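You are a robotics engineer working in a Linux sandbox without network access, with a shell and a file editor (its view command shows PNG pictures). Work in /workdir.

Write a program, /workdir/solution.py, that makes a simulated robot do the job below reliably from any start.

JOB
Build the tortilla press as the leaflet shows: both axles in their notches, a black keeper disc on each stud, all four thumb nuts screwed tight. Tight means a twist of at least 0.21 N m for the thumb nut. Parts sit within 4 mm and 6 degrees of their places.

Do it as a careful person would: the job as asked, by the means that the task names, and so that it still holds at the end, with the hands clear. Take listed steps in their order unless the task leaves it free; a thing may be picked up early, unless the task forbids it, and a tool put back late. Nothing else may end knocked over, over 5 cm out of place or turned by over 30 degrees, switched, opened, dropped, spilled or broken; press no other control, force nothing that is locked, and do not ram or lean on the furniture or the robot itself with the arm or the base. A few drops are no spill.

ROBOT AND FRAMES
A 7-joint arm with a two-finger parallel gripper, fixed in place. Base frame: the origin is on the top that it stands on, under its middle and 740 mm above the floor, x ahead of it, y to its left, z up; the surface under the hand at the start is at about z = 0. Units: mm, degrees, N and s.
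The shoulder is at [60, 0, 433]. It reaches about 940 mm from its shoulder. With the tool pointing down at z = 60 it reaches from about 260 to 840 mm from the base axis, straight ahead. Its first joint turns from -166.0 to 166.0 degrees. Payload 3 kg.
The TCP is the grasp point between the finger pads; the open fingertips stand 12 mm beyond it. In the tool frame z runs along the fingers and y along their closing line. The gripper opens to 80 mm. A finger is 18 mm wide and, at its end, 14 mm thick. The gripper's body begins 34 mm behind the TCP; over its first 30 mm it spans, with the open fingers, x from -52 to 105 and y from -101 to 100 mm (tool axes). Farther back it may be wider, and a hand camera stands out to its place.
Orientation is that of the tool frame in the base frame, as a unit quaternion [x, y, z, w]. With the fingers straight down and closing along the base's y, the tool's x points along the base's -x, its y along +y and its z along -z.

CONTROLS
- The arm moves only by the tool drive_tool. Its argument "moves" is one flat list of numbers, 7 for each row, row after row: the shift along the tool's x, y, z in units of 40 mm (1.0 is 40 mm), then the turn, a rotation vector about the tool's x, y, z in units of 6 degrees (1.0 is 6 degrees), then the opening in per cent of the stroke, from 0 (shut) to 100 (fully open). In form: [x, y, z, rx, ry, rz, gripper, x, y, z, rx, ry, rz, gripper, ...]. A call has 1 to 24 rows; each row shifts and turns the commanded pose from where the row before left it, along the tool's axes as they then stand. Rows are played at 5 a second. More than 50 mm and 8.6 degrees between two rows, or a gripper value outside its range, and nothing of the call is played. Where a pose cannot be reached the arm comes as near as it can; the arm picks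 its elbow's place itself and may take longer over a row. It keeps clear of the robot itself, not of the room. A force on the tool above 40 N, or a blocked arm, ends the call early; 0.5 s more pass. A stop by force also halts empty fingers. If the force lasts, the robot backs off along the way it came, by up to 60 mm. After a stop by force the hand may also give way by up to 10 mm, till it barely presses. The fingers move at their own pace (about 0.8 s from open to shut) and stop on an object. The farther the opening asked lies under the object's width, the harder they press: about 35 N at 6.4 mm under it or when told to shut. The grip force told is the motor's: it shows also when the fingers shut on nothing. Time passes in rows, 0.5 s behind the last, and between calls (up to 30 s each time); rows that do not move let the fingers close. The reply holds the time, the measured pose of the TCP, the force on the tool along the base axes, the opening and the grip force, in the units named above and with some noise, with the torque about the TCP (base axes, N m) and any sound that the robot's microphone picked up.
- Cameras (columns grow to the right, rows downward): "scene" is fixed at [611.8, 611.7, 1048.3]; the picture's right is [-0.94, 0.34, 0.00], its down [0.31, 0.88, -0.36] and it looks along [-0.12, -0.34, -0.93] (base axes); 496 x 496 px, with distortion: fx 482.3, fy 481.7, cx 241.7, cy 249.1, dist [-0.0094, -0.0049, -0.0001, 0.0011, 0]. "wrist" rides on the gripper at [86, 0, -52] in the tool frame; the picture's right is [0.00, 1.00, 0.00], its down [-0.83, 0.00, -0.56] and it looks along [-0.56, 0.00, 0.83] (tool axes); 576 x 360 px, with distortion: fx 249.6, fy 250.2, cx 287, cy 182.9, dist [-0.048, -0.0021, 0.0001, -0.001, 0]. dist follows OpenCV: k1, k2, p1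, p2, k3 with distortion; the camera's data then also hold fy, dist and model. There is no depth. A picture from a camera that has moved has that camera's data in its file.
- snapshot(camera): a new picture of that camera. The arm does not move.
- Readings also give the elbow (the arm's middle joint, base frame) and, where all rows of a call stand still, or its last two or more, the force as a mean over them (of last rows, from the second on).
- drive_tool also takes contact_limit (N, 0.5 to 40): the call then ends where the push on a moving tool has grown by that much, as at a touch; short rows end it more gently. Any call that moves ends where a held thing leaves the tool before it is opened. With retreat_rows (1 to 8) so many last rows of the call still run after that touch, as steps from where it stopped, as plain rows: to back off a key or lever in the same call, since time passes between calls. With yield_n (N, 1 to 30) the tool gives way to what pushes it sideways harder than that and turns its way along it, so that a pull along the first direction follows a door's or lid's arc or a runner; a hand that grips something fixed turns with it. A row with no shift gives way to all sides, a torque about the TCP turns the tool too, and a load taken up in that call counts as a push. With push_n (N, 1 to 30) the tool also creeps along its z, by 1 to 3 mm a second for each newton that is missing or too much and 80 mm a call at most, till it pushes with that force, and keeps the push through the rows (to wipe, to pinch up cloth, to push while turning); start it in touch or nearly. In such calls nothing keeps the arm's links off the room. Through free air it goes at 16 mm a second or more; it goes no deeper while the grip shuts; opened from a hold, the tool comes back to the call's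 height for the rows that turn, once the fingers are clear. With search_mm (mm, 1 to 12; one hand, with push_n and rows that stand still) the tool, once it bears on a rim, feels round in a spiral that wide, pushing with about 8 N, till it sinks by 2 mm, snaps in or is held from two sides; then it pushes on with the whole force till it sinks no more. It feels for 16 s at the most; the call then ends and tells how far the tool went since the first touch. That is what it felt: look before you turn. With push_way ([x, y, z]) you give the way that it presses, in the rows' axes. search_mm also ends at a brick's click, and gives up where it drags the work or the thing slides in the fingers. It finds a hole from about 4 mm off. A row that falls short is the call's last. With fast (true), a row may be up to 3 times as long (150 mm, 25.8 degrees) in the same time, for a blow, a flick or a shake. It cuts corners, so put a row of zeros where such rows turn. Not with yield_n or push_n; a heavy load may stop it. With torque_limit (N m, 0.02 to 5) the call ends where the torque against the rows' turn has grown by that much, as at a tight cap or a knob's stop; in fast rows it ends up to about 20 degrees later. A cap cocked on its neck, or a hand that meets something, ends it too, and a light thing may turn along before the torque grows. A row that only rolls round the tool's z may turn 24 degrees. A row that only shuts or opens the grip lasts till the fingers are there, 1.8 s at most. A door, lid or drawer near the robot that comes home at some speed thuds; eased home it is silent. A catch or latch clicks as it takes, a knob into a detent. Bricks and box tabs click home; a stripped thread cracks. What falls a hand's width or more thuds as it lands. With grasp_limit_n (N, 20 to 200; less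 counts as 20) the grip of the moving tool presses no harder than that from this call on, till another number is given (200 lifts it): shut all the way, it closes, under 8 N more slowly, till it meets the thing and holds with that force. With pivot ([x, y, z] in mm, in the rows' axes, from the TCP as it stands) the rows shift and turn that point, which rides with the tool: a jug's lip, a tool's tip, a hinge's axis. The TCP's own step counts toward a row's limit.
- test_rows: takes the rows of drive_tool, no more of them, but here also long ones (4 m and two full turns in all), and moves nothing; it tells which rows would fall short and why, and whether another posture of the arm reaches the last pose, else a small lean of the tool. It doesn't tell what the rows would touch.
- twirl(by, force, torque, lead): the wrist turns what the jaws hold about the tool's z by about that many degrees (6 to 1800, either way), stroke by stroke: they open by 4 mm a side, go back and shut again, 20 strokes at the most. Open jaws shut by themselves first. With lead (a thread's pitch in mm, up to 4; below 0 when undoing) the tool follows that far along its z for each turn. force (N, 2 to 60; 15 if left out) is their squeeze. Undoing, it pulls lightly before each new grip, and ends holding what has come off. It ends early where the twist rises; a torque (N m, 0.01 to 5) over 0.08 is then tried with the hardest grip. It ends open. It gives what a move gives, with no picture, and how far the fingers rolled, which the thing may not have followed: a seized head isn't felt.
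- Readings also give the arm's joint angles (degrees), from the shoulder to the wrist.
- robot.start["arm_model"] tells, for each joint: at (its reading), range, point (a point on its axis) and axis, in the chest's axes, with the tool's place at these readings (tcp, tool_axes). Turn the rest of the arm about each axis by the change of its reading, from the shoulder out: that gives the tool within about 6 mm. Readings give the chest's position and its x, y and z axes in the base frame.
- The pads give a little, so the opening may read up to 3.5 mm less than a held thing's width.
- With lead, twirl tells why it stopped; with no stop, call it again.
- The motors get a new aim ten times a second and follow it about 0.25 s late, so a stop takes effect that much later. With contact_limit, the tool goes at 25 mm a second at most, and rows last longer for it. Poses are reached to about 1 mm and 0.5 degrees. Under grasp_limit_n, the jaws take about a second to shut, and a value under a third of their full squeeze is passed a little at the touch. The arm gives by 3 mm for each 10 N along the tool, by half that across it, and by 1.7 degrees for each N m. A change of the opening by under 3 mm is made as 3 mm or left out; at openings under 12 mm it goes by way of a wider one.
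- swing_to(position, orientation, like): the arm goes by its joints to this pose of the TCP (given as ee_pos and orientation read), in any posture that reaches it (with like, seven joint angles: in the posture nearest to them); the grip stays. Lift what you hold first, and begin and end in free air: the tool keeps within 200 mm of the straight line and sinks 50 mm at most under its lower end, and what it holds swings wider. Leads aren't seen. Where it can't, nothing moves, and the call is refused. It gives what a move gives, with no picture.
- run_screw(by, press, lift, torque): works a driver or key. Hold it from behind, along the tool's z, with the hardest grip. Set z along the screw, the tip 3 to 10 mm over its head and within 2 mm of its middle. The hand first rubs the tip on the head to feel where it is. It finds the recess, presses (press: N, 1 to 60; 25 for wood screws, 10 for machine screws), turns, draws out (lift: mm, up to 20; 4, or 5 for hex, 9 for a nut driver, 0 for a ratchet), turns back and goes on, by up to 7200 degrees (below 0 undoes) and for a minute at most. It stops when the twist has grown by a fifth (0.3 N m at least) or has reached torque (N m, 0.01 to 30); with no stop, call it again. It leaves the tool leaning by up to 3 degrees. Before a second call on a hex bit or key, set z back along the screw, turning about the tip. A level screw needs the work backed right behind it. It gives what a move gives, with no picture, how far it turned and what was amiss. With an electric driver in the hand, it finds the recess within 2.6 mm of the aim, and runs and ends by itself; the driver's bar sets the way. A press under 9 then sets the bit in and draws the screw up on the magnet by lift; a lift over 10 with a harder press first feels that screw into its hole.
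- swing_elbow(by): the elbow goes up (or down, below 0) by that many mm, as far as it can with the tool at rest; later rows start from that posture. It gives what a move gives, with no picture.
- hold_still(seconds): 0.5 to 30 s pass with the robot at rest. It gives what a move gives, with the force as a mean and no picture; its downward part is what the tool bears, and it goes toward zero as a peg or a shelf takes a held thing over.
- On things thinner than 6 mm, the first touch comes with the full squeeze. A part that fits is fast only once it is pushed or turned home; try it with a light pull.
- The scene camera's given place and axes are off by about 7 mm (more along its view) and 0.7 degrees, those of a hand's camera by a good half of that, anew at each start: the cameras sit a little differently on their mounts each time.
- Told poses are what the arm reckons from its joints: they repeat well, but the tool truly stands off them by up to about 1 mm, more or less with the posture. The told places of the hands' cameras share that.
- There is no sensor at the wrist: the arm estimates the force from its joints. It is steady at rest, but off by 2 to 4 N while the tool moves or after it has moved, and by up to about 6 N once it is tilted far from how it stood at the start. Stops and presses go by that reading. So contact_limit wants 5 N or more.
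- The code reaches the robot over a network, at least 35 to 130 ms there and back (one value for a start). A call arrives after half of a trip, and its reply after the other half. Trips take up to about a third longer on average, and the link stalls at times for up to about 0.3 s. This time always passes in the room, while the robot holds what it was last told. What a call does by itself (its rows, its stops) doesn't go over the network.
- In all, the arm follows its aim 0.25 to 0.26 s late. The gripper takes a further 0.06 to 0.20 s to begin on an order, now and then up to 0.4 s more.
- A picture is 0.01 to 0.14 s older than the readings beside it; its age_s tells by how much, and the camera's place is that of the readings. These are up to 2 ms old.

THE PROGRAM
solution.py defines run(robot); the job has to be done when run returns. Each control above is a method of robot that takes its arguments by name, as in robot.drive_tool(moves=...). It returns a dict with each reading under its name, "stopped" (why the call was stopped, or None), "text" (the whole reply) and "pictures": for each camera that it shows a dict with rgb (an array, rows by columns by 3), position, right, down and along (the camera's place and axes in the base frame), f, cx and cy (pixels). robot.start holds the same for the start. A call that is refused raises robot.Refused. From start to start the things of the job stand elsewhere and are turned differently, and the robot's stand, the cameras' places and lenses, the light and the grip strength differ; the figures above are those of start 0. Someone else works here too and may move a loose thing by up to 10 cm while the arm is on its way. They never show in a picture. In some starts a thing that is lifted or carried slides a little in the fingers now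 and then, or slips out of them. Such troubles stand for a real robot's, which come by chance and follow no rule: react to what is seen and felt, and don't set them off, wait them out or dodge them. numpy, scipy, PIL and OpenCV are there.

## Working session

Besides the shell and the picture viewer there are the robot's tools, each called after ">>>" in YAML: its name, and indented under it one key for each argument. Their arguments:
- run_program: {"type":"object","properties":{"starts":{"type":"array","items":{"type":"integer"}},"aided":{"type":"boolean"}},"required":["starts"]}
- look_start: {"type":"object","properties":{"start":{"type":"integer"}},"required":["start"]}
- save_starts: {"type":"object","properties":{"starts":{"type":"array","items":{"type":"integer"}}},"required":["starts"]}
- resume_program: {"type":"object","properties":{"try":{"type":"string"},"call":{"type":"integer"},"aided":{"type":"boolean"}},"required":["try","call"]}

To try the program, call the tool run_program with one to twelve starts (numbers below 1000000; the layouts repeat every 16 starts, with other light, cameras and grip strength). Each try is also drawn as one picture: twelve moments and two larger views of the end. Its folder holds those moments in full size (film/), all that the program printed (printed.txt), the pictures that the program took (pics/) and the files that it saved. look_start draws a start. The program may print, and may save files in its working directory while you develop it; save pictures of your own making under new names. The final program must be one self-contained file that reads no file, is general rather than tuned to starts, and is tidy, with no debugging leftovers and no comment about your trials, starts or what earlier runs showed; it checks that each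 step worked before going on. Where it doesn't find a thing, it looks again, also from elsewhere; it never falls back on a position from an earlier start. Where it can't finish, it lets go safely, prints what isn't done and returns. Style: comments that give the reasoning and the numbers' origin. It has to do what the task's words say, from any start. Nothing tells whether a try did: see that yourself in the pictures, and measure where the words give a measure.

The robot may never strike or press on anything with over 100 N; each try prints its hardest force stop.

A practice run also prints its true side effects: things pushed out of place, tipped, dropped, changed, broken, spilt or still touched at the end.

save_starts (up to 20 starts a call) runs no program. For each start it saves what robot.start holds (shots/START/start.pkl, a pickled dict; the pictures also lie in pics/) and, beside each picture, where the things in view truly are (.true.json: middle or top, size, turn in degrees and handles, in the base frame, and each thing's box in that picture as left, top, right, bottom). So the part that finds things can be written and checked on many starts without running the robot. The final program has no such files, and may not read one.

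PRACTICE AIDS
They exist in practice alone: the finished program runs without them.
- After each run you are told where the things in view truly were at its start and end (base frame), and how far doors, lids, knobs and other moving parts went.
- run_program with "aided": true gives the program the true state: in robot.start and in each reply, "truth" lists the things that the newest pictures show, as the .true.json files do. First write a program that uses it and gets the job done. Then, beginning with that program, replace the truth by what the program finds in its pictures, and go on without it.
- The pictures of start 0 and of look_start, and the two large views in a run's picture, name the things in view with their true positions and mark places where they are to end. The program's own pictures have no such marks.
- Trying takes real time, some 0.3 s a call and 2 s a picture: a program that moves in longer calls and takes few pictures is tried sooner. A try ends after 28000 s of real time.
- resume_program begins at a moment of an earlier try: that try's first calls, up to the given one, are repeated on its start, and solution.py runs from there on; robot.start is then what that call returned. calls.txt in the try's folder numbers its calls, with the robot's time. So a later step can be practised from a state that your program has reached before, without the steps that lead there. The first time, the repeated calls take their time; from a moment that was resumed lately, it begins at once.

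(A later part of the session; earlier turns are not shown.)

```bash
cd /workdir; ls; ls dev runs; cat dev/p1_shapes.py
```

```text
dev
pics
runs
shots
solution.py
start0
dev:
common.py
dims.pkl
dims.py
e1.py
e2.py
e3.py
fake.py
hook.py
k0.py
p1_shapes.py
p2_vision.py
p3_arm.py
p4_job.py
replay.py
sheet.py
v0.py
v1.py

runs:
002_start8
003_start0
004_start12
005_start13
"""Build the tortilla press in the leaflet's order: yoke, top plate, posts, lever, discs, nuts.

Every part is found by matching a wire model of it to the pictures. The wrist camera's mount is
calibrated on the press base first. Grasps are chosen by their clearance from all that is known.
A held part is measured again in the fingers, against the base, just before it is set down.

Units are mm, degrees and N. A pose is a 4 x 4 matrix.
"""
import itertools

import cv2
import numpy as np
from scipy.spatial import cKDTree
from scipy.spatial.transform import Rotation

inv, norm = np.linalg.inv, np.linalg.norm


# ---------------------------------------------------------------------------------------- poses

def pose_of(position=(0, 0, 0), rotation=np.eye(3)):
    T = np.eye(4)
    T[:3, :3], T[:3, 3] = rotation, position
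    return T


def twist(v):
    """The pose made of a shift v[:3] and a rotation vector v[3:]."""
    return pose_of(v[:3], Rotation.from_rotvec(v[3:], degrees=True).as_matrix())


def untwist(T):
    return np.r_[T[:3, 3], Rotation.from_matrix(T[:3, :3]).as_rotvec(degrees=True)]


def flat(x=0., y=0., z=0., yaw=0.):
    return twist([x, y, z, 0, 0, yaw])


def apply(T, points):
    return points @ T[:3, :3].T + T[:3, 3]


def raised(T, dz):
    return flat(z=dz) @ T


def wrap(angle):
    return (angle + 180) % 360 - 180


def yaw_of(T):
    """Heading of a pose's y axis, so that it serves for parts and for the downward tool alike."""
    return np.degrees(np.arctan2(-T[0, 1], T[1, 1]))


def tilt_of(T):
    return np.degrees(np.arccos(min(1., abs(T[2, 2]))))


def heading(angle):
    return np.array([np.cos(np.radians(angle)), np.sin(np.radians(angle)), 0.])


DOWN = pose_of(rotation=np.diag([-1., 1., -1.]))  # the tool with its fingers straight down


# --------------------------------------------------------------------------------------- models

class Shape:
    """A thing in its own frame (z = 0 at its foot): points along its edges, and solid boxes."""

    def __init__(self):
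        self.point, self.tangent = np.zeros((0, 3)), np.zeros((0, 3))
        self.edge = np.zeros(0, int)
        self.groove = np.zeros(0, bool)   # a thin dark line, not a step in colour
        self.search = np.zeros(0, bool)   # level, and seen from any side: used to find the thing
        self.weight, self.radius = np.zeros(0), np.zeros(0)
        self.boxes = np.zeros((0, 2, 3))
        self.drum = None                  # radius and height of a round part
        self.face = np.zeros((0, 3))      # points at which its colour is read

    def add(self, point, tangent, groove=False, search=False, weight=1., radius=0.):
        n = len(point)
        self.point, self.tangent = np.r_[self.point, point], np.r_[self.tangent, tangent]
        self.edge = np.r_[self.edge, [len(self.edge)] * n]
        self.groove, self.search = np.r_[self.groove, [groove] * n], np.r_[self.search, [search] * n]
        self.weight, self.radius = np.r_[self.weight, [weight] * n], np.r_[self.radius, [radius] * n]

    def line(self, a, b, trim=2., gap=2., **kind):
        """Corners are rounded, so a line is trimmed at both ends."""
        a, b = np.array(a, float), np.array(b, float)
        length = norm(b - a)
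        along = np.linspace(trim, length - trim, max(2, int((length - 2 * trim) / gap) + 1))
        self.add(a + along[:, None] * (b - a) / length, np.tile((b - a) / length, (len(along), 1)), **kind)

    def path(self, corners, z, **kind):
        for a, b in zip(corners, corners[1:]):
            self.line([*a, z], [*b, z], **kind)

    def rect(self, x0, x1, y0, y1, z, **kind):
        self.path([(x0, y0), (x1, y0), (x1, y1), (x0, y1), (x0, y0)], z, **kind)

    def ring(self, x, y, z, r, gap=1.2, **kind):
        a = np.linspace(0, 2 * np.pi, int(2 * np.pi * r / gap), endpoint=False)
        self.add(np.c_[x + r * np.cos(a), y + r * np.sin(a), 0 * a + z],
                 np.c_[-np.sin(a), np.cos(a), 0 * a], **kind)

    def rod(self, a, b, r, **kind):
        """A rod's two edges lie where the view grazes it; see outline()."""
        self.line(a, b, radius=r, **kind)
        self.line(a, b, radius=-r, **kind)
        across = r * (np.array(a) == b)
        self.box(*np.c_[np.minimum(a, b) - .7 * across, np.maximum(a, b) + .7 * across].ravel())

    def box(self, x0, x1, y0, y1, z0, z1):
        corners = np.sort([[x0, y0, z0], [x1, y1, z1]], axis=0)
        self.boxes = np.r_[self.boxes, corners[None]]

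    def outline(self, eye):
        side = np.cross(self.tangent, self.point - eye)
        return self.point + side * (self.radius / (norm(side, axis=1) + 1e-9))[:, None]


# All sizes were measured by fitting these models to close pictures of the parts.
BASE_TOP = 36.
TALL_STUDS = [(104., -44.), (104., 44.)]      # up to z = 117, in the posts' pockets
SHORT_STUDS = [(-104., -66.), (-104., 66.)]   # up to z = 83, for the yoke
STUD_TOP = {**dict.fromkeys(TALL_STUDS, 117.), **dict.fromkeys(SHORT_STUDS, 83.)}
TRAY_FLOOR = 4.


def base_shape():
    s = Shape()
    s.rect(-128, 128, -90, 90, BASE_TOP, trim=9, gap=4, search=True)
    s.box(-128, 128, -90, 90, 0, BASE_TOP)
    for r in (71.7, 50.8):
        s.ring(0, 0, BASE_TOP, r, gap=4, groove=True, search=True)
    for side in (-1, 1):
        s.rect(87, 121, side * 13, side * 61, BASE_TOP, trim=3, gap=3, search=True)
    for (x, y), top in STUD_TOP.items():
        s.rod([x, y, BASE_TOP], [x, y, top], 3.8, trim=3, gap=3)
        s.ring(x, y, top, 3.)
    s.face = np.array([[x, y, BASE_TOP] for x in (-120, -90, 0, 84) for y in (-85, 85)])
    return s


def yoke_shape():
    s = Shape()
    for side in (-1, 1):
        inner, outer, notch = side * 31.2, side * 83.8, side * 55
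        s.path([(4.5, inner), (18, inner), (18, outer), (-18, outer), (-18, inner), (-4.5, inner)],
               26, trim=1.5, search=True)
        s.path([(-4.5, inner), (-4.5, notch), (4.5, notch), (4.5, inner)], 26, trim=1.5, search=True)
        s.ring(0, side * 66, 26, 4.5, search=True, weight=2.)
        s.line([side * 18, -31, 8], [side * 18, 31, 8], gap=3)
        s.box(-18, 18, inner, outer, 0, 26)
    s.rect(-18, 18, -84, 84, 0, trim=3, gap=4, weight=.5)
    s.box(-18, 18, -84, 84, 0, 8)
    s.face = np.array([[x, y, 26.] for x in (-11, 11) for y in (-76, -50, 50, 76)])
    return s


def plate_shape():
    s = Shape()
    s.rect(-61.5, 98, -79.8, 79.8, 20, trim=6, gap=4, search=True)
    s.rect(-61.5, 98, -79.8, 79.8, 0, trim=6, gap=6, weight=.5)
    s.box(-62, 98, -80, 80, 0, 20)
    s.rect(-3.5, 19.5, -71.3, 71.3, 43.5, trim=4, gap=3, search=True)   # the pressure bar
    s.rect(-4, 20, -72, 72, 20, trim=4, gap=3)
    s.box(-4, 20, -72, 72, 20, 44)
    s.rect(-97.6, -42.6, -29.5, 29.5, 29.6, trim=4, gap=3, search=True)  # the hinge tab
    s.box(-98, -42, -30, 30, 12, 30)
    for side in (-1, 1):
        s.rod([-86, side * 30, 22], [-86, side * 53, 22], 2.7)
    s.face = np.array([[x, y, 20.] for x in (50, 85) for y in (-60, -20, 20, 60)])
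    return s


def post_shape():
    s = Shape()
    s.path([(4.5, -22.8), (15.9, -22.8), (15.9, 22.8), (-15.9, 22.8), (-15.9, -22.8), (-4.5, -22.8)],
           64, search=True)
    s.path([(-4.5, -23), (-4.5, -3.8), (4.5, -3.8), (4.5, -23)], 64, trim=1.5, search=True, weight=1.5)
    s.ring(0, 7, 64, 4.5, search=True, weight=2.)
    s.rect(-15.9, 15.9, -22.8, 22.8, 0, trim=3, gap=3, weight=.5)
    for x, y in itertools.product((-15.5, 15.5), (-22.5, 22.5)):
        s.line([x, y, 0], [x, y, 64], gap=4, weight=.7)
    s.box(-16, 16, -23, 23, 0, 64)
    s.face = np.array([[x, y, 64.] for x in (-10, 10) for y in (-15, 0, 15)])
    return s


def lever_shape():
    s = Shape()
    s.rect(-107.3, 107.3, -11.6, 11.6, 21.3, trim=4, gap=3, search=True)
    s.rect(-107.3, 107.3, -11.6, 11.6, .7, trim=4, gap=3, weight=.5)
    s.box(-108, 108, -12, 12, 0, 22)
    for side in (-1, 1):
        s.rod([98, side * 12, 9], [98, side * 31.5, 9], 2.7, gap=1, weight=2.)
    s.face = np.array([[x, 0, 22.] for x in range(-90, 91, 20)])
    return s


def round_shape(radius, height, bore):
    s = Shape()
    s.ring(0, 0, height, radius, gap=2, search=True)
    s.ring(0, 0, height, bore, search=True, weight=1.5)
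    s.ring(0, 0, 0, radius, gap=2, weight=.5)
    for a in (15, 45, 75):  # three boxes inside the circle
        x, y = radius * heading(a)[:2]
        s.box(-x, x, -y, y, 0, height)
    s.drum = radius, height
    s.face = np.array([.65 * radius * heading(a) + [0, 0, height] for a in range(0, 360, 30)])
    return s


def leaflet_shape():
    """A sheet 420 wide that leans back by 30 degrees; as a solid, a flight of low steps."""
    s = Shape()
    s.line([-210, -96, 0], [210, -96, 0], gap=8, search=True)
    s.line([-210, 54, 265], [210, 54, 265], gap=8, search=True)
    for x in (-210, 210):
        s.line([x, -96, 0], [x, 54, 265], gap=6)
    for z in np.arange(0, 265, 265 / 20):
        s.box(-210, 210, -96 + z * 150 / 265, 96 - z * 36 / 265, z, z + 265 / 20)
    s.face = np.array([[x, -96 + z * 150 / 265, z] for x in range(-200, 201, 50) for z in (10, 90, 170, 255)])
    return s


def tray_shape():
    """Only the rim is a solid: the floor is what the fingers are meant to come down to."""
    s = Shape()
    s.rect(-150, 150, -160, 160, 7, trim=18, gap=6, search=True)
    for side in (-1, 1):
        s.box(side * 145, side * 150, -160, 160, -10, 9)
        s.box(-150, 150, side * 155, side * 160, -10, 9)
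    s.face = np.array([[x, y, 7.] for x in (-130, -45, 45, 130) for y in (-140, -50, 50, 140)])
    return s


def stand_shape():
    """The robot's own plate, which overhangs the table, with its foot and the pole on it."""
    s = Shape()
    s.box(-205, 162, -155, 217, 68, 100)
    s.box(-130, 130, -130, 130, 0, 68)
    s.box(-100, 150, -100, 100, 100, 330)
    s.box(-195, -105, 120, 210, 100, 900)
    return s


SHAPES = {"base": base_shape(), "yoke": yoke_shape(), "plate": plate_shape(), "post": post_shape(),
          "lever": lever_shape(), "disc": round_shape(19.8, 9., 5.), "nut": round_shape(14.5, 15., 4.2),
          "leaflet": leaflet_shape(), "tray": tray_shape(), "stand": stand_shape()}


class Thing:
    def __init__(self, kind, pose, score=1.):
        self.kind, self.shape, self.pose, self.score = kind, SHAPES[kind], pose, score

    @property
    def position(self):
        return self.pose[:3, 3]

    def corners(self):
        """The corners of its boxes in the room, eight a box."""
        pick = np.array(list(itertools.product((0, 1), repeat=3)))
        return apply(self.pose, self.shape.boxes[:, pick, np.arange(3)])

    def distance(self, points):
        return box_distance(apply(inv(self.pose), points), self.shape.boxes)


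def box_distance(points, boxes):
    """Each point's distance from the nearest of the boxes; below zero inside."""
    out = np.maximum(boxes[:, None, 0] - points, points - boxes[:, None, 1])
    return (norm(np.maximum(out, 0), axis=2) + np.minimum(out.max(2), 0)).min(0)


def blocked(points, eye, boxes, margin):
    """Whether any of the boxes, grown by the margin, lies between each point and the eye."""
    ray = eye - points
    ray = np.where(abs(ray) < 1e-6, 1e-6, ray)
    a, b = (boxes[:, None, 0] - margin - points) / ray, (boxes[:, None, 1] + margin - points) / ray
    enter, leave = np.minimum(a, b).max(2), np.maximum(a, b).min(2)
    return ((leave > np.maximum(enter, 0)) & (enter < 1)).any(0)
```

```bash
cd /workdir; cat dev/p2_vision.py
```

```text
# ------------------------------------------------------------------------------------- pictures

class View:
    """One picture and its camera; `mount` corrects the camera's told pose."""

    def __init__(self, picture, mount=np.zeros(6), finger_gap=None):
        self.rgb = picture["rgb"]
        self.smooth = cv2.GaussianBlur(self.rgb.astype(np.float32), (0, 0), .7)
        self.focal = np.array([picture["f"], picture["fy"]])
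        self.centre, self.dist = np.array([picture["cx"], picture["cy"]]), np.array(picture["dist"])
        axes = np.column_stack([picture["right"], picture["down"], picture["along"]])
        self.told = pose_of(picture["position"], Rotation.from_matrix(axes).as_matrix())
        self.pose = self.told @ twist(mount)
        self.free = np.zeros(self.rgb.shape[:2], np.uint8)
        self.free[4:-4, 4:-4] = 1
        if finger_gap is not None:
            self.hide_fingers(finger_gap)

    def hide_fingers(self, gap):
        """Mask each finger's tip and shank, taken as boxes in the tool frame."""
        tool = self.told @ inv(CAMERA)
        for side in (-1, 1):
            for xs, ys, zs in (((-10, 10), (-1, 16), (-9, 13)), ((-12, 11), (8, 28), (-34, -8))):
                corners = np.array(list(itertools.product(xs, side * (gap / 2 + np.array(ys)), zs)))
                uv = self.project(apply(tool, corners))
                cv2.fillConvexPoly(self.free, cv2.convexHull(uv.round().astype(np.int32)), 0)

    @property
    def eye(self):
        return self.pose[:3, 3]

    def project(self, points, pose=None):
        pose = self.pose if pose is None else pose
        q = (points - pose[:3, 3]) @ pose[:3, :3]
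        x, y = (q[..., i] / np.maximum(q[..., 2], 1.) for i in (0, 1))
        r2 = np.minimum(x * x + y * y, 3.)  # the lens model folds over far outside the picture
        k1, k2, p1, p2, k3 = self.dist
        gain = 1 + r2 * (k1 + r2 * (k2 + r2 * k3))
        return np.stack([x * gain + 2 * p1 * x * y + p2 * (r2 + 2 * x * x),
                         y * gain + p1 * (r2 + 2 * y * y) + 2 * p2 * x * y], -1) * self.focal + self.centre

    def read(self, image, uv):
        uv = uv.astype(np.float32)
        return cv2.remap(image, uv[..., 0], uv[..., 1], cv2.INTER_LINEAR)

    def sees(self, points, others=()):
        seen = self.read(self.free, self.project(points)[None])[0] > 0
        for other in others:
            back = inv(other.pose)
            seen &= ~blocked(apply(back, points), apply(back, self.eye), other.shape.boxes, .5)
        return seen

    def grain(self, points):
        """The length on a level surface that one pixel covers at these points."""
        ray = points - self.eye
        return norm(ray, axis=-1) ** 2 / np.maximum(-ray[..., 2], 1.) / self.focal[0]

    def colour(self, thing, others=()):
        face = apply(thing.pose, thing.shape.face)
        face = face[self.sees(face, others)]
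        return np.median(self.read(self.smooth, self.project(face)[None])[0], 0) if len(face) else None

    def edges(self, thing, others, reach):
        """Look across each visible edge of the model, up to `reach` pixels, for the picture's edge.

        Returns the model points' numbers, the pixels found, the normals and the edges' strengths.
        """
        shape, T = thing.shape, thing.pose
        eye = apply(inv(T), self.eye)
        local = shape.outline(eye)
        points = apply(T, local)
        ok = self.sees(points, others)
        if shape.drum:
            ok &= (local[:, 2] > 0) | (((eye - local) * local)[:, :2].sum(1) > 0)
        elif thing.kind != "leaflet":
            ok &= ~blocked(local, eye, shape.boxes, -.9)
        uv = self.project(points)
        along = self.project(points + shape.tangent @ T[:3, :3].T) - uv
        along /= norm(along, axis=1)[:, None] + 1e-9
        # Two edges that run side by side within the blur can't be told apart: keep the main one.
        index = np.flatnonzero(ok)
        a, b = index[cKDTree(uv[index]).query_pairs(2.5, output_type="ndarray")].T
        close = (shape.edge[a] != shape.edge[b]) & (abs((along[a] * along[b]).sum(1)) > .9)
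        a, b = a[close], b[close]
        ok[a[~shape.search[a]]] = ok[b[~shape.search[b]]] = False
        index = np.flatnonzero(ok)
        uv, along = uv[index], along[index]
        normal = along[:, ::-1] * [-1, 1]
        if not len(index):
            return index, uv, normal, np.zeros(0)
        steps = np.arange(-reach - 2, reach + 2.1, .5)
        across = uv[:, None] + steps[:, None] * normal[:, None]
        profile = sum(self.read(self.smooth, across + k * along[:, None]) for k in (-1, 0, 1)) / 3
        step = norm(profile[:, 6:-2] - profile[:, 2:-6], axis=2)
        groove = np.maximum((profile[:, 8:] + profile[:, :-8]) / 2 - profile[:, 4:-4], 0).sum(2)
        contrast = np.where(shape.groove[index, None], groove, step)
        steps = steps[4:-4]
        peak = (contrast[:, 1:-1] >= contrast[:, :-2]) & (contrast[:, 1:-1] > contrast[:, 2:])
        best = np.argmax(peak * contrast[:, 1:-1] * np.exp(-(steps[1:-1] / reach) ** 2), 1) + 1
        left, top, right = (contrast[np.arange(len(index)), best + k] for k in (-1, 0, 1))
        offset = steps[best] + np.clip(.25 * (left - right) / np.minimum(left - 2 * top + right, -1e-6), -.5, .5)
        # Grain and noise reach about 5 grey levels; from 20 on an edge counts in full.
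        return index, uv + normal * offset[:, None], normal, np.clip((top - 5) / 15, 0, 1) * peak.any(1)


# The wrist camera in the tool frame, as the robot's description gives it.
CAMERA = pose_of([86, 0, -52], np.column_stack([[0, 1, 0], [-.8271, 0, -.562], [-.562, 0, .8271]]))
MOUNT_ERROR = np.array([4, 4, 4, .5, .5, .5])

# How far a pose may differ from a guess: shifts along, then turns about, the thing's own axes.
LEVEL = np.array([20, 20, 2, .05, .05, 20])
ASKEW = np.array([20, 20, 4, 10, 10, 20])


def fit(thing, views, spread=LEVEL, others=(), reaches=(4, 3, 2, 1.5), frame=np.eye(4), mount=None):
    """Move the thing till its edges lie on those of the pictures; sets its pose and its score.

    The pose is held to the guess by `spread`, along the axes of `frame` (given in the thing's own).
    With a `mount`, the camera's mount is fitted too, and returned.
    """
    shape, guess, unframe = thing.shape, thing.pose @ frame, inv(frame)
    x = np.zeros(6) if mount is None else np.r_[np.zeros(6), mount]
    prior = 1 / np.r_[spread, MOUNT_ERROR][:len(x)]
    for reach in reaches:
        found = [(view, *view.edges(thing, others, reach)) for view in views]
        found = [(view, shape.outline(apply(inv(thing.pose), view.eye))[i], uv, normal, strength, i)
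                 for view, i, uv, normal, strength in found if len(i)]
        if not found:
            thing.score = 0.
            return mount

        def misses(x):
            T = guess @ twist(x[:6]) @ unframe
            return np.concatenate([
                ((view.project(apply(T, local), None if mount is None else view.told @ twist(x[6:])) - uv)
                 * normal).sum(1) for view, local, uv, normal, _, _ in found])

        strength = np.concatenate([f[4] for f in found])
        index = np.concatenate([f[5] for f in found])
        miss = misses(x)
        jacobian = np.column_stack([misses(x + d) - miss for d in np.eye(len(x)) * .01]) / .01
        step = np.zeros(len(x))
        for _ in range(5):
            weight = strength * shape.weight[index] / (1 + ((miss + jacobian @ step) / (reach / 3)) ** 2)
            step = -np.linalg.solve((jacobian.T * weight) @ jacobian + np.diag(prior ** 2),
                                    (jacobian.T * weight) @ miss + prior ** 2 * x)
        x = x + step
        thing.pose = guess @ twist(x[:6]) @ unframe
        if mount is not None:
            for view in views:
                view.pose = view.told @ twist(x[6:])
    # The score is the share of the visible edges that the pictures confirm.
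    hit = np.minimum(2 * strength, 1) * (abs(miss + jacobian @ step) < .8)
    thing.score = float(hit @ shape.weight[index] / (shape.weight[index].sum() + 8))
    return None if mount is None else x[6:]


def coloured_right(kind, rgb):
    """Wide limits, for the light and the cameras' colour casts differ, and brass may glare white."""
    r, g, b = np.moveaxis(rgb, -1, 0) + 1.
    if kind in ("base", "plate"):
        return (r > 1.15 * g) & (g > 1.3 * b) & (g > 60)
    if kind in ("yoke", "post"):
        return (r > 1.12 * g) & (r < 2.2 * g) & (g < 150)
    if kind == "lever":
        return (r > 1.45 * g) & (g < 1.4 * b)
    if kind == "disc":
        return (r < 1.4 * b) & (g < 160)
    if kind == "nut":
        return (g > 1.4 * b) & (r < 1.6 * g) | (g > 215)
    if kind == "tray":
        return (r < 2 * b) & (g < 170)
    return (r < 1.65 * b) & (g > 80)


class Survey:
    """Pictures laid onto level planes over a square of the table, and searched there."""

    # Cell size, and the step and the range of the turns tried: the rim moves by about a cell a step.
    SEARCH = {"base": (3., 3, 360), "leaflet": (5., 2, 360), "tray": (5., 3, 180), "plate": (3., 4, 360),
              "lever": (3., 3, 180), "yoke": (1.5, 3, 180),
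              "post": (1.5, 10, 360), "disc": (1.5, 360, 360), "nut": (1.5, 360, 360)}

    def __init__(self, views, low, high, others=()):
        self.views, self.low, self.high, self.others = views, np.array(low), np.array(high), list(others)
        self.layers = {}

    def layer(self, z, cell):
        """At height z: the edges' direction, as a vector of the doubled angle, and the colour."""
        if (z, cell) not in self.layers:
            x, y = np.meshgrid(*(np.arange(a, b, cell) for a, b in zip(self.low, self.high)))
            points = np.stack([x, y, 0 * x + z], -1).astype(np.float32)
            total, weights = np.zeros(x.shape, np.complex64), np.full(x.shape, 1e-6, np.float32)
            colour = np.zeros(points.shape, np.float32)
            for view in self.views:
                uv, grain = view.project(points), view.grain(points)
                free = view.free.copy()
                for other in self.others:
                    for box in other.corners():
                        if box[:, 2].max() > z + 3 and ((box - view.eye) @ view.pose[:3, 2]).min() > 10:
                            box[:, 2] = np.maximum(box[:, 2], z)
                            outline = np.clip(view.project(box), -3000, 3000).astype(np.int32)
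                            cv2.fillConvexPoly(free, cv2.convexHull(outline), 0)
                seen = cv2.erode(view.read(free, uv), np.ones((3, 3), np.uint8))
                rgb = view.read(view.smooth, uv)
                image = cv2.GaussianBlur(np.log(rgb + 40), (0, 0), .7)
                gradient = cv2.Sobel(image, -1, 1, 0) + 1j * cv2.Sobel(image, -1, 0, 1)
                edge = (gradient ** 2).sum(2) * np.clip(grain / cell, 1, 2) ** 2
                weight = seen / np.maximum(grain, .6) ** 4  # the sharpest view of a spot counts most
                total += weight * edge / (abs(edge) + .12)
                colour += weight[..., None] * rgb
                weights += weight
            total /= weights
            self.layers[z, cell] = (cv2.GaussianBlur(np.dstack([total.real, total.imag]), (0, 0), .7),
                                    colour / weights[..., None])
        return self.layers[z, cell]

    def guesses(self, kind, floor, count):
        """The poses at which the thing's top edges match the layers best."""
        shape, (cell, turn, turns) = SHAPES[kind], self.SEARCH[kind]
        point, tangent, weight = (a[shape.search] for a in (shape.point, shape.tangent, shape.weight))
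        half = int(norm(point[:, :2], axis=1).max() / cell) + 2
        best = best_yaw = None
        for yaw in range(0, turns, turn):
            spin = np.exp(1j * np.radians(yaw))
            at = (point[:, 0] + 1j * point[:, 1]) * spin / cell + half * (1 + 1j)
            normal = -((tangent[:, 0] + 1j * tangent[:, 1]) * spin) ** 2 * weight / weight.sum()
            match = 0
            for z in np.unique(point[:, 2]):
                on = point[:, 2] == z
                stamp = np.zeros((2 * half + 1, 2 * half + 1, 2), np.float32)
                np.add.at(stamp, (at[on].imag.round().astype(int), at[on].real.round().astype(int)),
                          np.c_[normal[on].real, normal[on].imag])
                layer = cv2.copyMakeBorder(self.layer(z + floor, cell)[0], *[half] * 4, cv2.BORDER_CONSTANT)
                match = match + cv2.matchTemplate(layer, stamp, cv2.TM_CCORR)
            if best is None:
                best, best_yaw = match, np.zeros(match.shape)
            best_yaw[match > best], best = yaw, np.maximum(best, match)
        if kind != "leaflet":  # the colour of the face, at each cell's best turn
            right = coloured_right(kind, self.layer(shape.face[0, 2] + floor, cell)[1]).astype(np.float32)
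            rows, columns = np.indices(best.shape)
            spin = np.exp(1j * np.radians(best_yaw)) / cell
            spots = (columns + 1j * rows + (x + 1j * y) * spin for x, y, _ in shape.face)
            best *= sum(cv2.remap(right, np.float32(at.real), np.float32(at.imag), cv2.INTER_LINEAR)
                        for at in spots) / len(shape.face)
        for _ in range(count):
            row, column = np.unravel_index(best.argmax(), best.shape)
            if best[row, column] < .1:
                return
            yield flat(*(self.low + [column * cell, row * cell]), floor, best_yaw[row, column])
            cv2.circle(best, (int(column), int(row)), int(max(15 / cell, half / 3)), 0, -1)

    def best_views(self, thing, count=3):
        points = apply(thing.pose, thing.shape.point[thing.shape.search])
        worth = [(view.sees(points, self.others) / view.grain(points)).mean() for view in self.views]
        return [self.views[i] for i in np.argsort(worth)[::-1][:count] if worth[i] > .5 * max(worth)]

    def find(self, kind, count, floor=TRAY_FLOOR / 2, reaches=(4, 3, 2, 1.5)):
        """Up to `count` fitted candidates of the right colour, the best first."""
        found = []
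        for pose in self.guesses(kind, floor, count):
            ends = (0, 180) if kind in ("lever", "base", "post") else (0,)
            rivals = [Thing(kind, pose @ flat(yaw=yaw)) for yaw in ends]
            views = self.best_views(rivals[0])
            for rival in rivals:
                fit(rival, views, LEVEL, self.others, reaches)
            thing = max(rivals, key=lambda rival: rival.score)
            colours = [view.colour(thing, self.others) for view in views]
            thing.rgb = colours
            if any(rgb is not None and coloured_right(kind, rgb) for rgb in colours):
                found.append(thing)
        return sorted(found, key=lambda thing: -thing.score)
```

```bash
cd /workdir; cat dev/p3_arm.py
```

```text
# ------------------------------------------------------------------------------ reach and room

SHOULDER = np.array([60., 0., 433.])
FINGERTIP = 12.   # beyond the TCP


def polar(position):
    """Distance and direction of a place from the first joint's axis."""
    x, y = position[:2] - SHOULDER[:2]
    return np.hypot(x, y), np.degrees(np.arctan2(y, x))


def roll_of(tool):
    """The tool's heading against the arm's. The last joint allows about -119 to 209 degrees."""
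    upright = twist(np.r_[0, 0, 0, -lean_of(tool)]) @ tool
    return wrap(yaw_of(upright) - polar(tool[:3, 3])[1] - 45) + 45


def lean_of(tool):
    """The rotation vector that takes straight down to the tool's z."""
    axis = np.cross([0, 0, -1.], tool[:3, 2])
    return axis / (norm(axis) + 1e-12) * tilt_of(tool)


def tool_at(radius, direction, z, roll, lean):
    turned = twist(np.r_[0, 0, 0, lean]) @ flat(yaw=direction + roll) @ DOWN
    return pose_of(np.r_[SHOULDER[:2], z] + radius * heading(direction), turned[:3, :3])


class Kinematics:
    def __init__(self, start):
        model, chest = start["arm_model"], np.array(start["chest position"])
        self.at, self.range = np.array(model["at"]), np.array(model["range"])
        self.point, self.axis = np.array(model["point"]) + chest, np.array(model["axis"])
        self.axis /= norm(self.axis, axis=1)[:, None]
        axes = Rotation.from_matrix(np.transpose(model["tool_axes"])).as_matrix()
        self.tool = pose_of(model["tcp"] + chest, axes)

    def forward(self, joints):
        """The tool's pose, and a point on and the direction of each joint's axis."""
        turns = Rotation.from_rotvec(self.axis * np.radians(joints - self.at)[:, None]).as_matrix()
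        T, points, axes = np.eye(4), [], []
        for point, axis, turn in zip(self.point, self.axis, turns):
            points.append(apply(T, point))
            axes.append(T[:3, :3] @ axis)
            T = T @ pose_of(point - turn @ point, turn)
        return T @ self.tool, np.array(points), np.array(axes)

    def solve(self, tool):
        """Joint angles for a pose, with the elbow up and room left at every joint; else None."""
        radius, direction = polar(tool[:3, 3])
        joints = np.array([direction, radius / 9 - 10, 0, np.clip(215 - radius / 5, 60, 160), 0, 25, -roll_of(tool)])
        free = np.array([0, 1, 3, 4, 5, 6])  # the third joint stays at zero, which keeps the elbow up
        for _ in range(25):
            T, points, axes = self.forward(joints)
            turn = Rotation.from_matrix(tool[:3, :3] @ T[:3, :3].T).as_rotvec()
            miss = np.r_[tool[:3, 3] - T[:3, 3], 300 * turn]
            if norm(miss) < .3:
                inside = (joints > self.range[:, 0] + [3, 3, 3, 32, 3, 5, 10]).all()
                return joints if inside and (joints < self.range[:, 1] - [3, 3, 3, 1, 3, 5, 10]).all() else None
            J = np.vstack([np.cross(axes, T[:3, 3] - points).T, 300 * axes.T])[:, free]
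            step = np.linalg.solve(J.T @ J + 30 * np.eye(6), J.T @ miss)
            joints[free] += np.degrees(step) / max(1, abs(step).max() / .4)
        return None


def hand_boxes(gap):
    """The hand in the tool frame, from the robot's description and from pictures of it."""
    s = Shape()
    for side in (-1, 1):
        s.box(-9, 9, side * gap / 2, side * (gap / 2 + 14), -8, FINGERTIP)
        s.box(-10.5, 10.5, side * (gap / 2 + 8), side * (gap / 2 + 26), -34, -8)
    s.box(-22, 22, -101, 101, -60, -34)    # the body, which grows thicker upward
    s.box(-32, 32, -104, 104, -105, -60)
    s.box(-52, -20, -21, 21, -82, -34)     # the block on its back
    s.box(66, 105, -19, 19, -76, -34)      # the camera and its bracket
    s.box(20, 80, -8, 8, -95, -60)
    s.box(-52, 52, -104, 104, -145, -105)  # the wrist
    s.box(-52, 52, -52, 52, -260, -145)
    return s.boxes


def box_edges(boxes, gap=6.):
    """Points along the edges of the boxes."""
    points = []
    for box in boxes:
        for axis in range(3):
            ticks = [box[:, k] for k in range(3)]
            ticks[axis] = np.linspace(*box[:, axis], int((box[1, axis] - box[0, axis]) / gap) + 2)
            points += itertools.product(*ticks)
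    return np.array(points)


class Body:
    """The hand at one opening, with what it carries, for telling how near it comes to things."""

    # The leaflet's and the stand's models are the least exact.
    MARGIN = {"leaflet": 6., "stand": 4.}

    def __init__(self, gap, load=None, grip=None):
        self.boxes = hand_boxes(gap)
        self.points = box_edges(self.boxes)
        self.hull = self.points[self.points[:, 2] <= -34]
        self.load = None if load is None else (load.shape.boxes, grip)
        if load is not None:
            self.points = np.r_[self.points, apply(grip, box_edges(load.shape.boxes))]

    def clearance(self, tool, things, enough=30.):
        """Two boxes are nearest at an edge of one or a corner of the other, so both are tried."""
        points, back = apply(tool, self.points), inv(tool)
        low, high = points.min(0) - enough, points.max(0) + enough
        least = min(enough, apply(tool, self.hull)[:, 2].min() - TRAY_FLOOR)
        for thing in things:
            corners = thing.corners().reshape(-1, 3)
            a, b = corners.min(0), corners.max(0)
            if (a > high).any() or (b < low).any():
                continue
            corners = apply(back, corners)
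            gaps = [box_distance(corners, self.boxes)]
            if self.load:
                gaps.append(box_distance(apply(inv(self.load[1]), corners), self.load[0]))
            near = points[((points > a - enough) & (points < b + enough)).all(1)]
            if len(near):
                gaps.append(thing.distance(near))
            least = min(least, np.concatenate(gaps).min() - self.MARGIN.get(thing.kind, 0))
        return least


# -------------------------------------------------------------------------------------- the arm

class Trouble(Exception):
    """A step went wrong; the text says how."""


class Dropped(Trouble):
    pass


class Arm:
    def __init__(self, robot):
        self.robot, self.kinematics = robot, Kinematics(robot.start)
        self.mount = np.zeros(6)
        self.note(robot.start)
        self.opening = self.gap
        self.held = None   # the thing in the fingers
        self.grip = None   # and its pose in the tool frame

    def note(self, reply):
        self.pose = pose_of(reply["ee_pos"], Rotation.from_quat(reply["orientation"]).as_matrix())
        self.gap, self.reply = reply["finger_gap"], reply
        return reply["stopped"]

    def look(self):
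        return View(self.robot.snapshot(camera="wrist")["pictures"]["wrist"], self.mount, self.gap)

    def body(self):
        return Body(self.gap if self.held else self.opening, self.held, self.grip)

    def rows(self, poses, start):
        steps = [untwist(inv(a) @ b) / [40, 40, 40, 6, 6, 6] for a, b in zip([start] + poses, poses)]
        return [float(x) for step in steps for x in (*step, min(100, self.opening / .8))]

    def play(self, poses, **options):
        """Drive through the poses, a row each. Returns why the arm stopped early, or None."""
        start = self.pose
        for first in range(0, len(poses), 24):
            part = poses[first:first + 24]
            stopped = self.note(self.robot.drive_tool(moves=self.rows(part, start), **options))
            if self.held and self.gap < 8:
                kind, self.held = self.held.kind, None
                raise Dropped(f"the {kind} slipped out of the fingers")
            if stopped:
                return stopped
            start = part[-1]
        return None

    def line(self, goal, step=30., rest=0, **options):
        way = untwist(inv(self.pose) @ goal)
        count = int(max(norm(way[:3]) / step, norm(way[3:]) / 6)) + 1
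        return self.play([self.pose @ twist(way * (k + 1) / count) for k in range(count)] + [goal] * rest, **options)

    def settle(self, goal, points=np.zeros((1, 3)), within=.4, tries=5):
        """Friction leaves the arm up to 1 mm off; nudge it till these tool points are nearer than that."""
        for _ in range(tries):
            miss = apply(self.pose, points) - apply(goal, points)
            if norm(miss[:, :2], axis=1).max() < within and abs(miss[:, 2]).max() < 2 * within:
                return
            self.play([self.pose @ twist(.7 * untwist(inv(self.pose) @ goal))])

    def fingers(self, opening):
        self.opening = opening
        self.note(self.robot.drive_tool(moves=self.rows([self.pose] * 2, self.pose)))

    def reaches(self, tool, things=()):
        """Whether the joints allow the pose, with the wrist and the forearm clear of tall things."""
        joints = self.kinematics.solve(tool)
        if joints is None:
            return False
        elbow, wrist = self.kinematics.forward(joints)[1][[3, 4]]
        forearm = np.linspace(wrist, elbow, 6)
        return all(thing.distance(forearm).min() > 90 for thing in things if thing.kind in ("leaflet", "base"))

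    def within_reach(self, tool):
        """The pose, shifted toward the middle of the arm's range as far as it has to be."""
        radius, direction = polar(tool[:3, 3])
        for shift in np.arange(0, 400, 12):
            moved = flat(*np.sign(520 - radius) * shift * heading(direction)) @ tool
            if self.kinematics.solve(moved) is not None:
                return moved
        return tool

    def sweep(self, a, b):
        """Poses from a to b round the robot, so that the last joint never has to pass its stop."""
        ends = np.array([[*polar(T[:3, 3]), T[2, 3], roll_of(T), *lean_of(T)] for T in (a, b)])
        change = ends[1] - ends[0]
        length = norm([change[0], np.radians(change[1]) * ends[:, 0].max(), change[2]])
        turn = norm([change[1] + change[3], *change[4:]])
        count = int(max(length / 36, turn / 7)) + 1
        return [tool_at(*v[:4], v[4:]) for v in np.linspace(*ends, count + 1)[1:]]

    def route(self, goal, things):
        """The lowest way up, across and down that keeps well clear of everything."""
        body, start = self.body(), self.pose
        ends = min(body.clearance(T, things) for T in (start, goal))
        lowest = max(start[2, 3], goal[2, 3])
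        for wanted in (25, 12, 4):
            for height in np.r_[lowest, np.arange(lowest + 20, 420, 25)]:
                up, over = (self.within_reach(raised(T, height - T[2, 3])) for T in (start, goal))
                across = self.sweep(up, over)
                if any(body.clearance(T, things) < wanted for T in across):
                    continue
                rise, fall = self.sweep(start, up), self.sweep(over, goal)
                if any(body.clearance(T, things) < min(wanted, ends - 1) for T in rise + fall):
                    continue
                if all(self.reaches(T, things) for T in across):
                    return rise + across + fall
        raise Trouble("there is no clear way for the arm")

    def travel(self, goal, things):
        for _ in range(3):
            stopped = self.play(self.route(goal, things))
            miss = untwist(inv(self.pose) @ goal)
            if norm(miss[:3]) < 5 and norm(miss[3:]) < 2:
                return
            if stopped and "force" in stopped:
                break
        raise Trouble(f"the arm did not get there ({stopped})")
```

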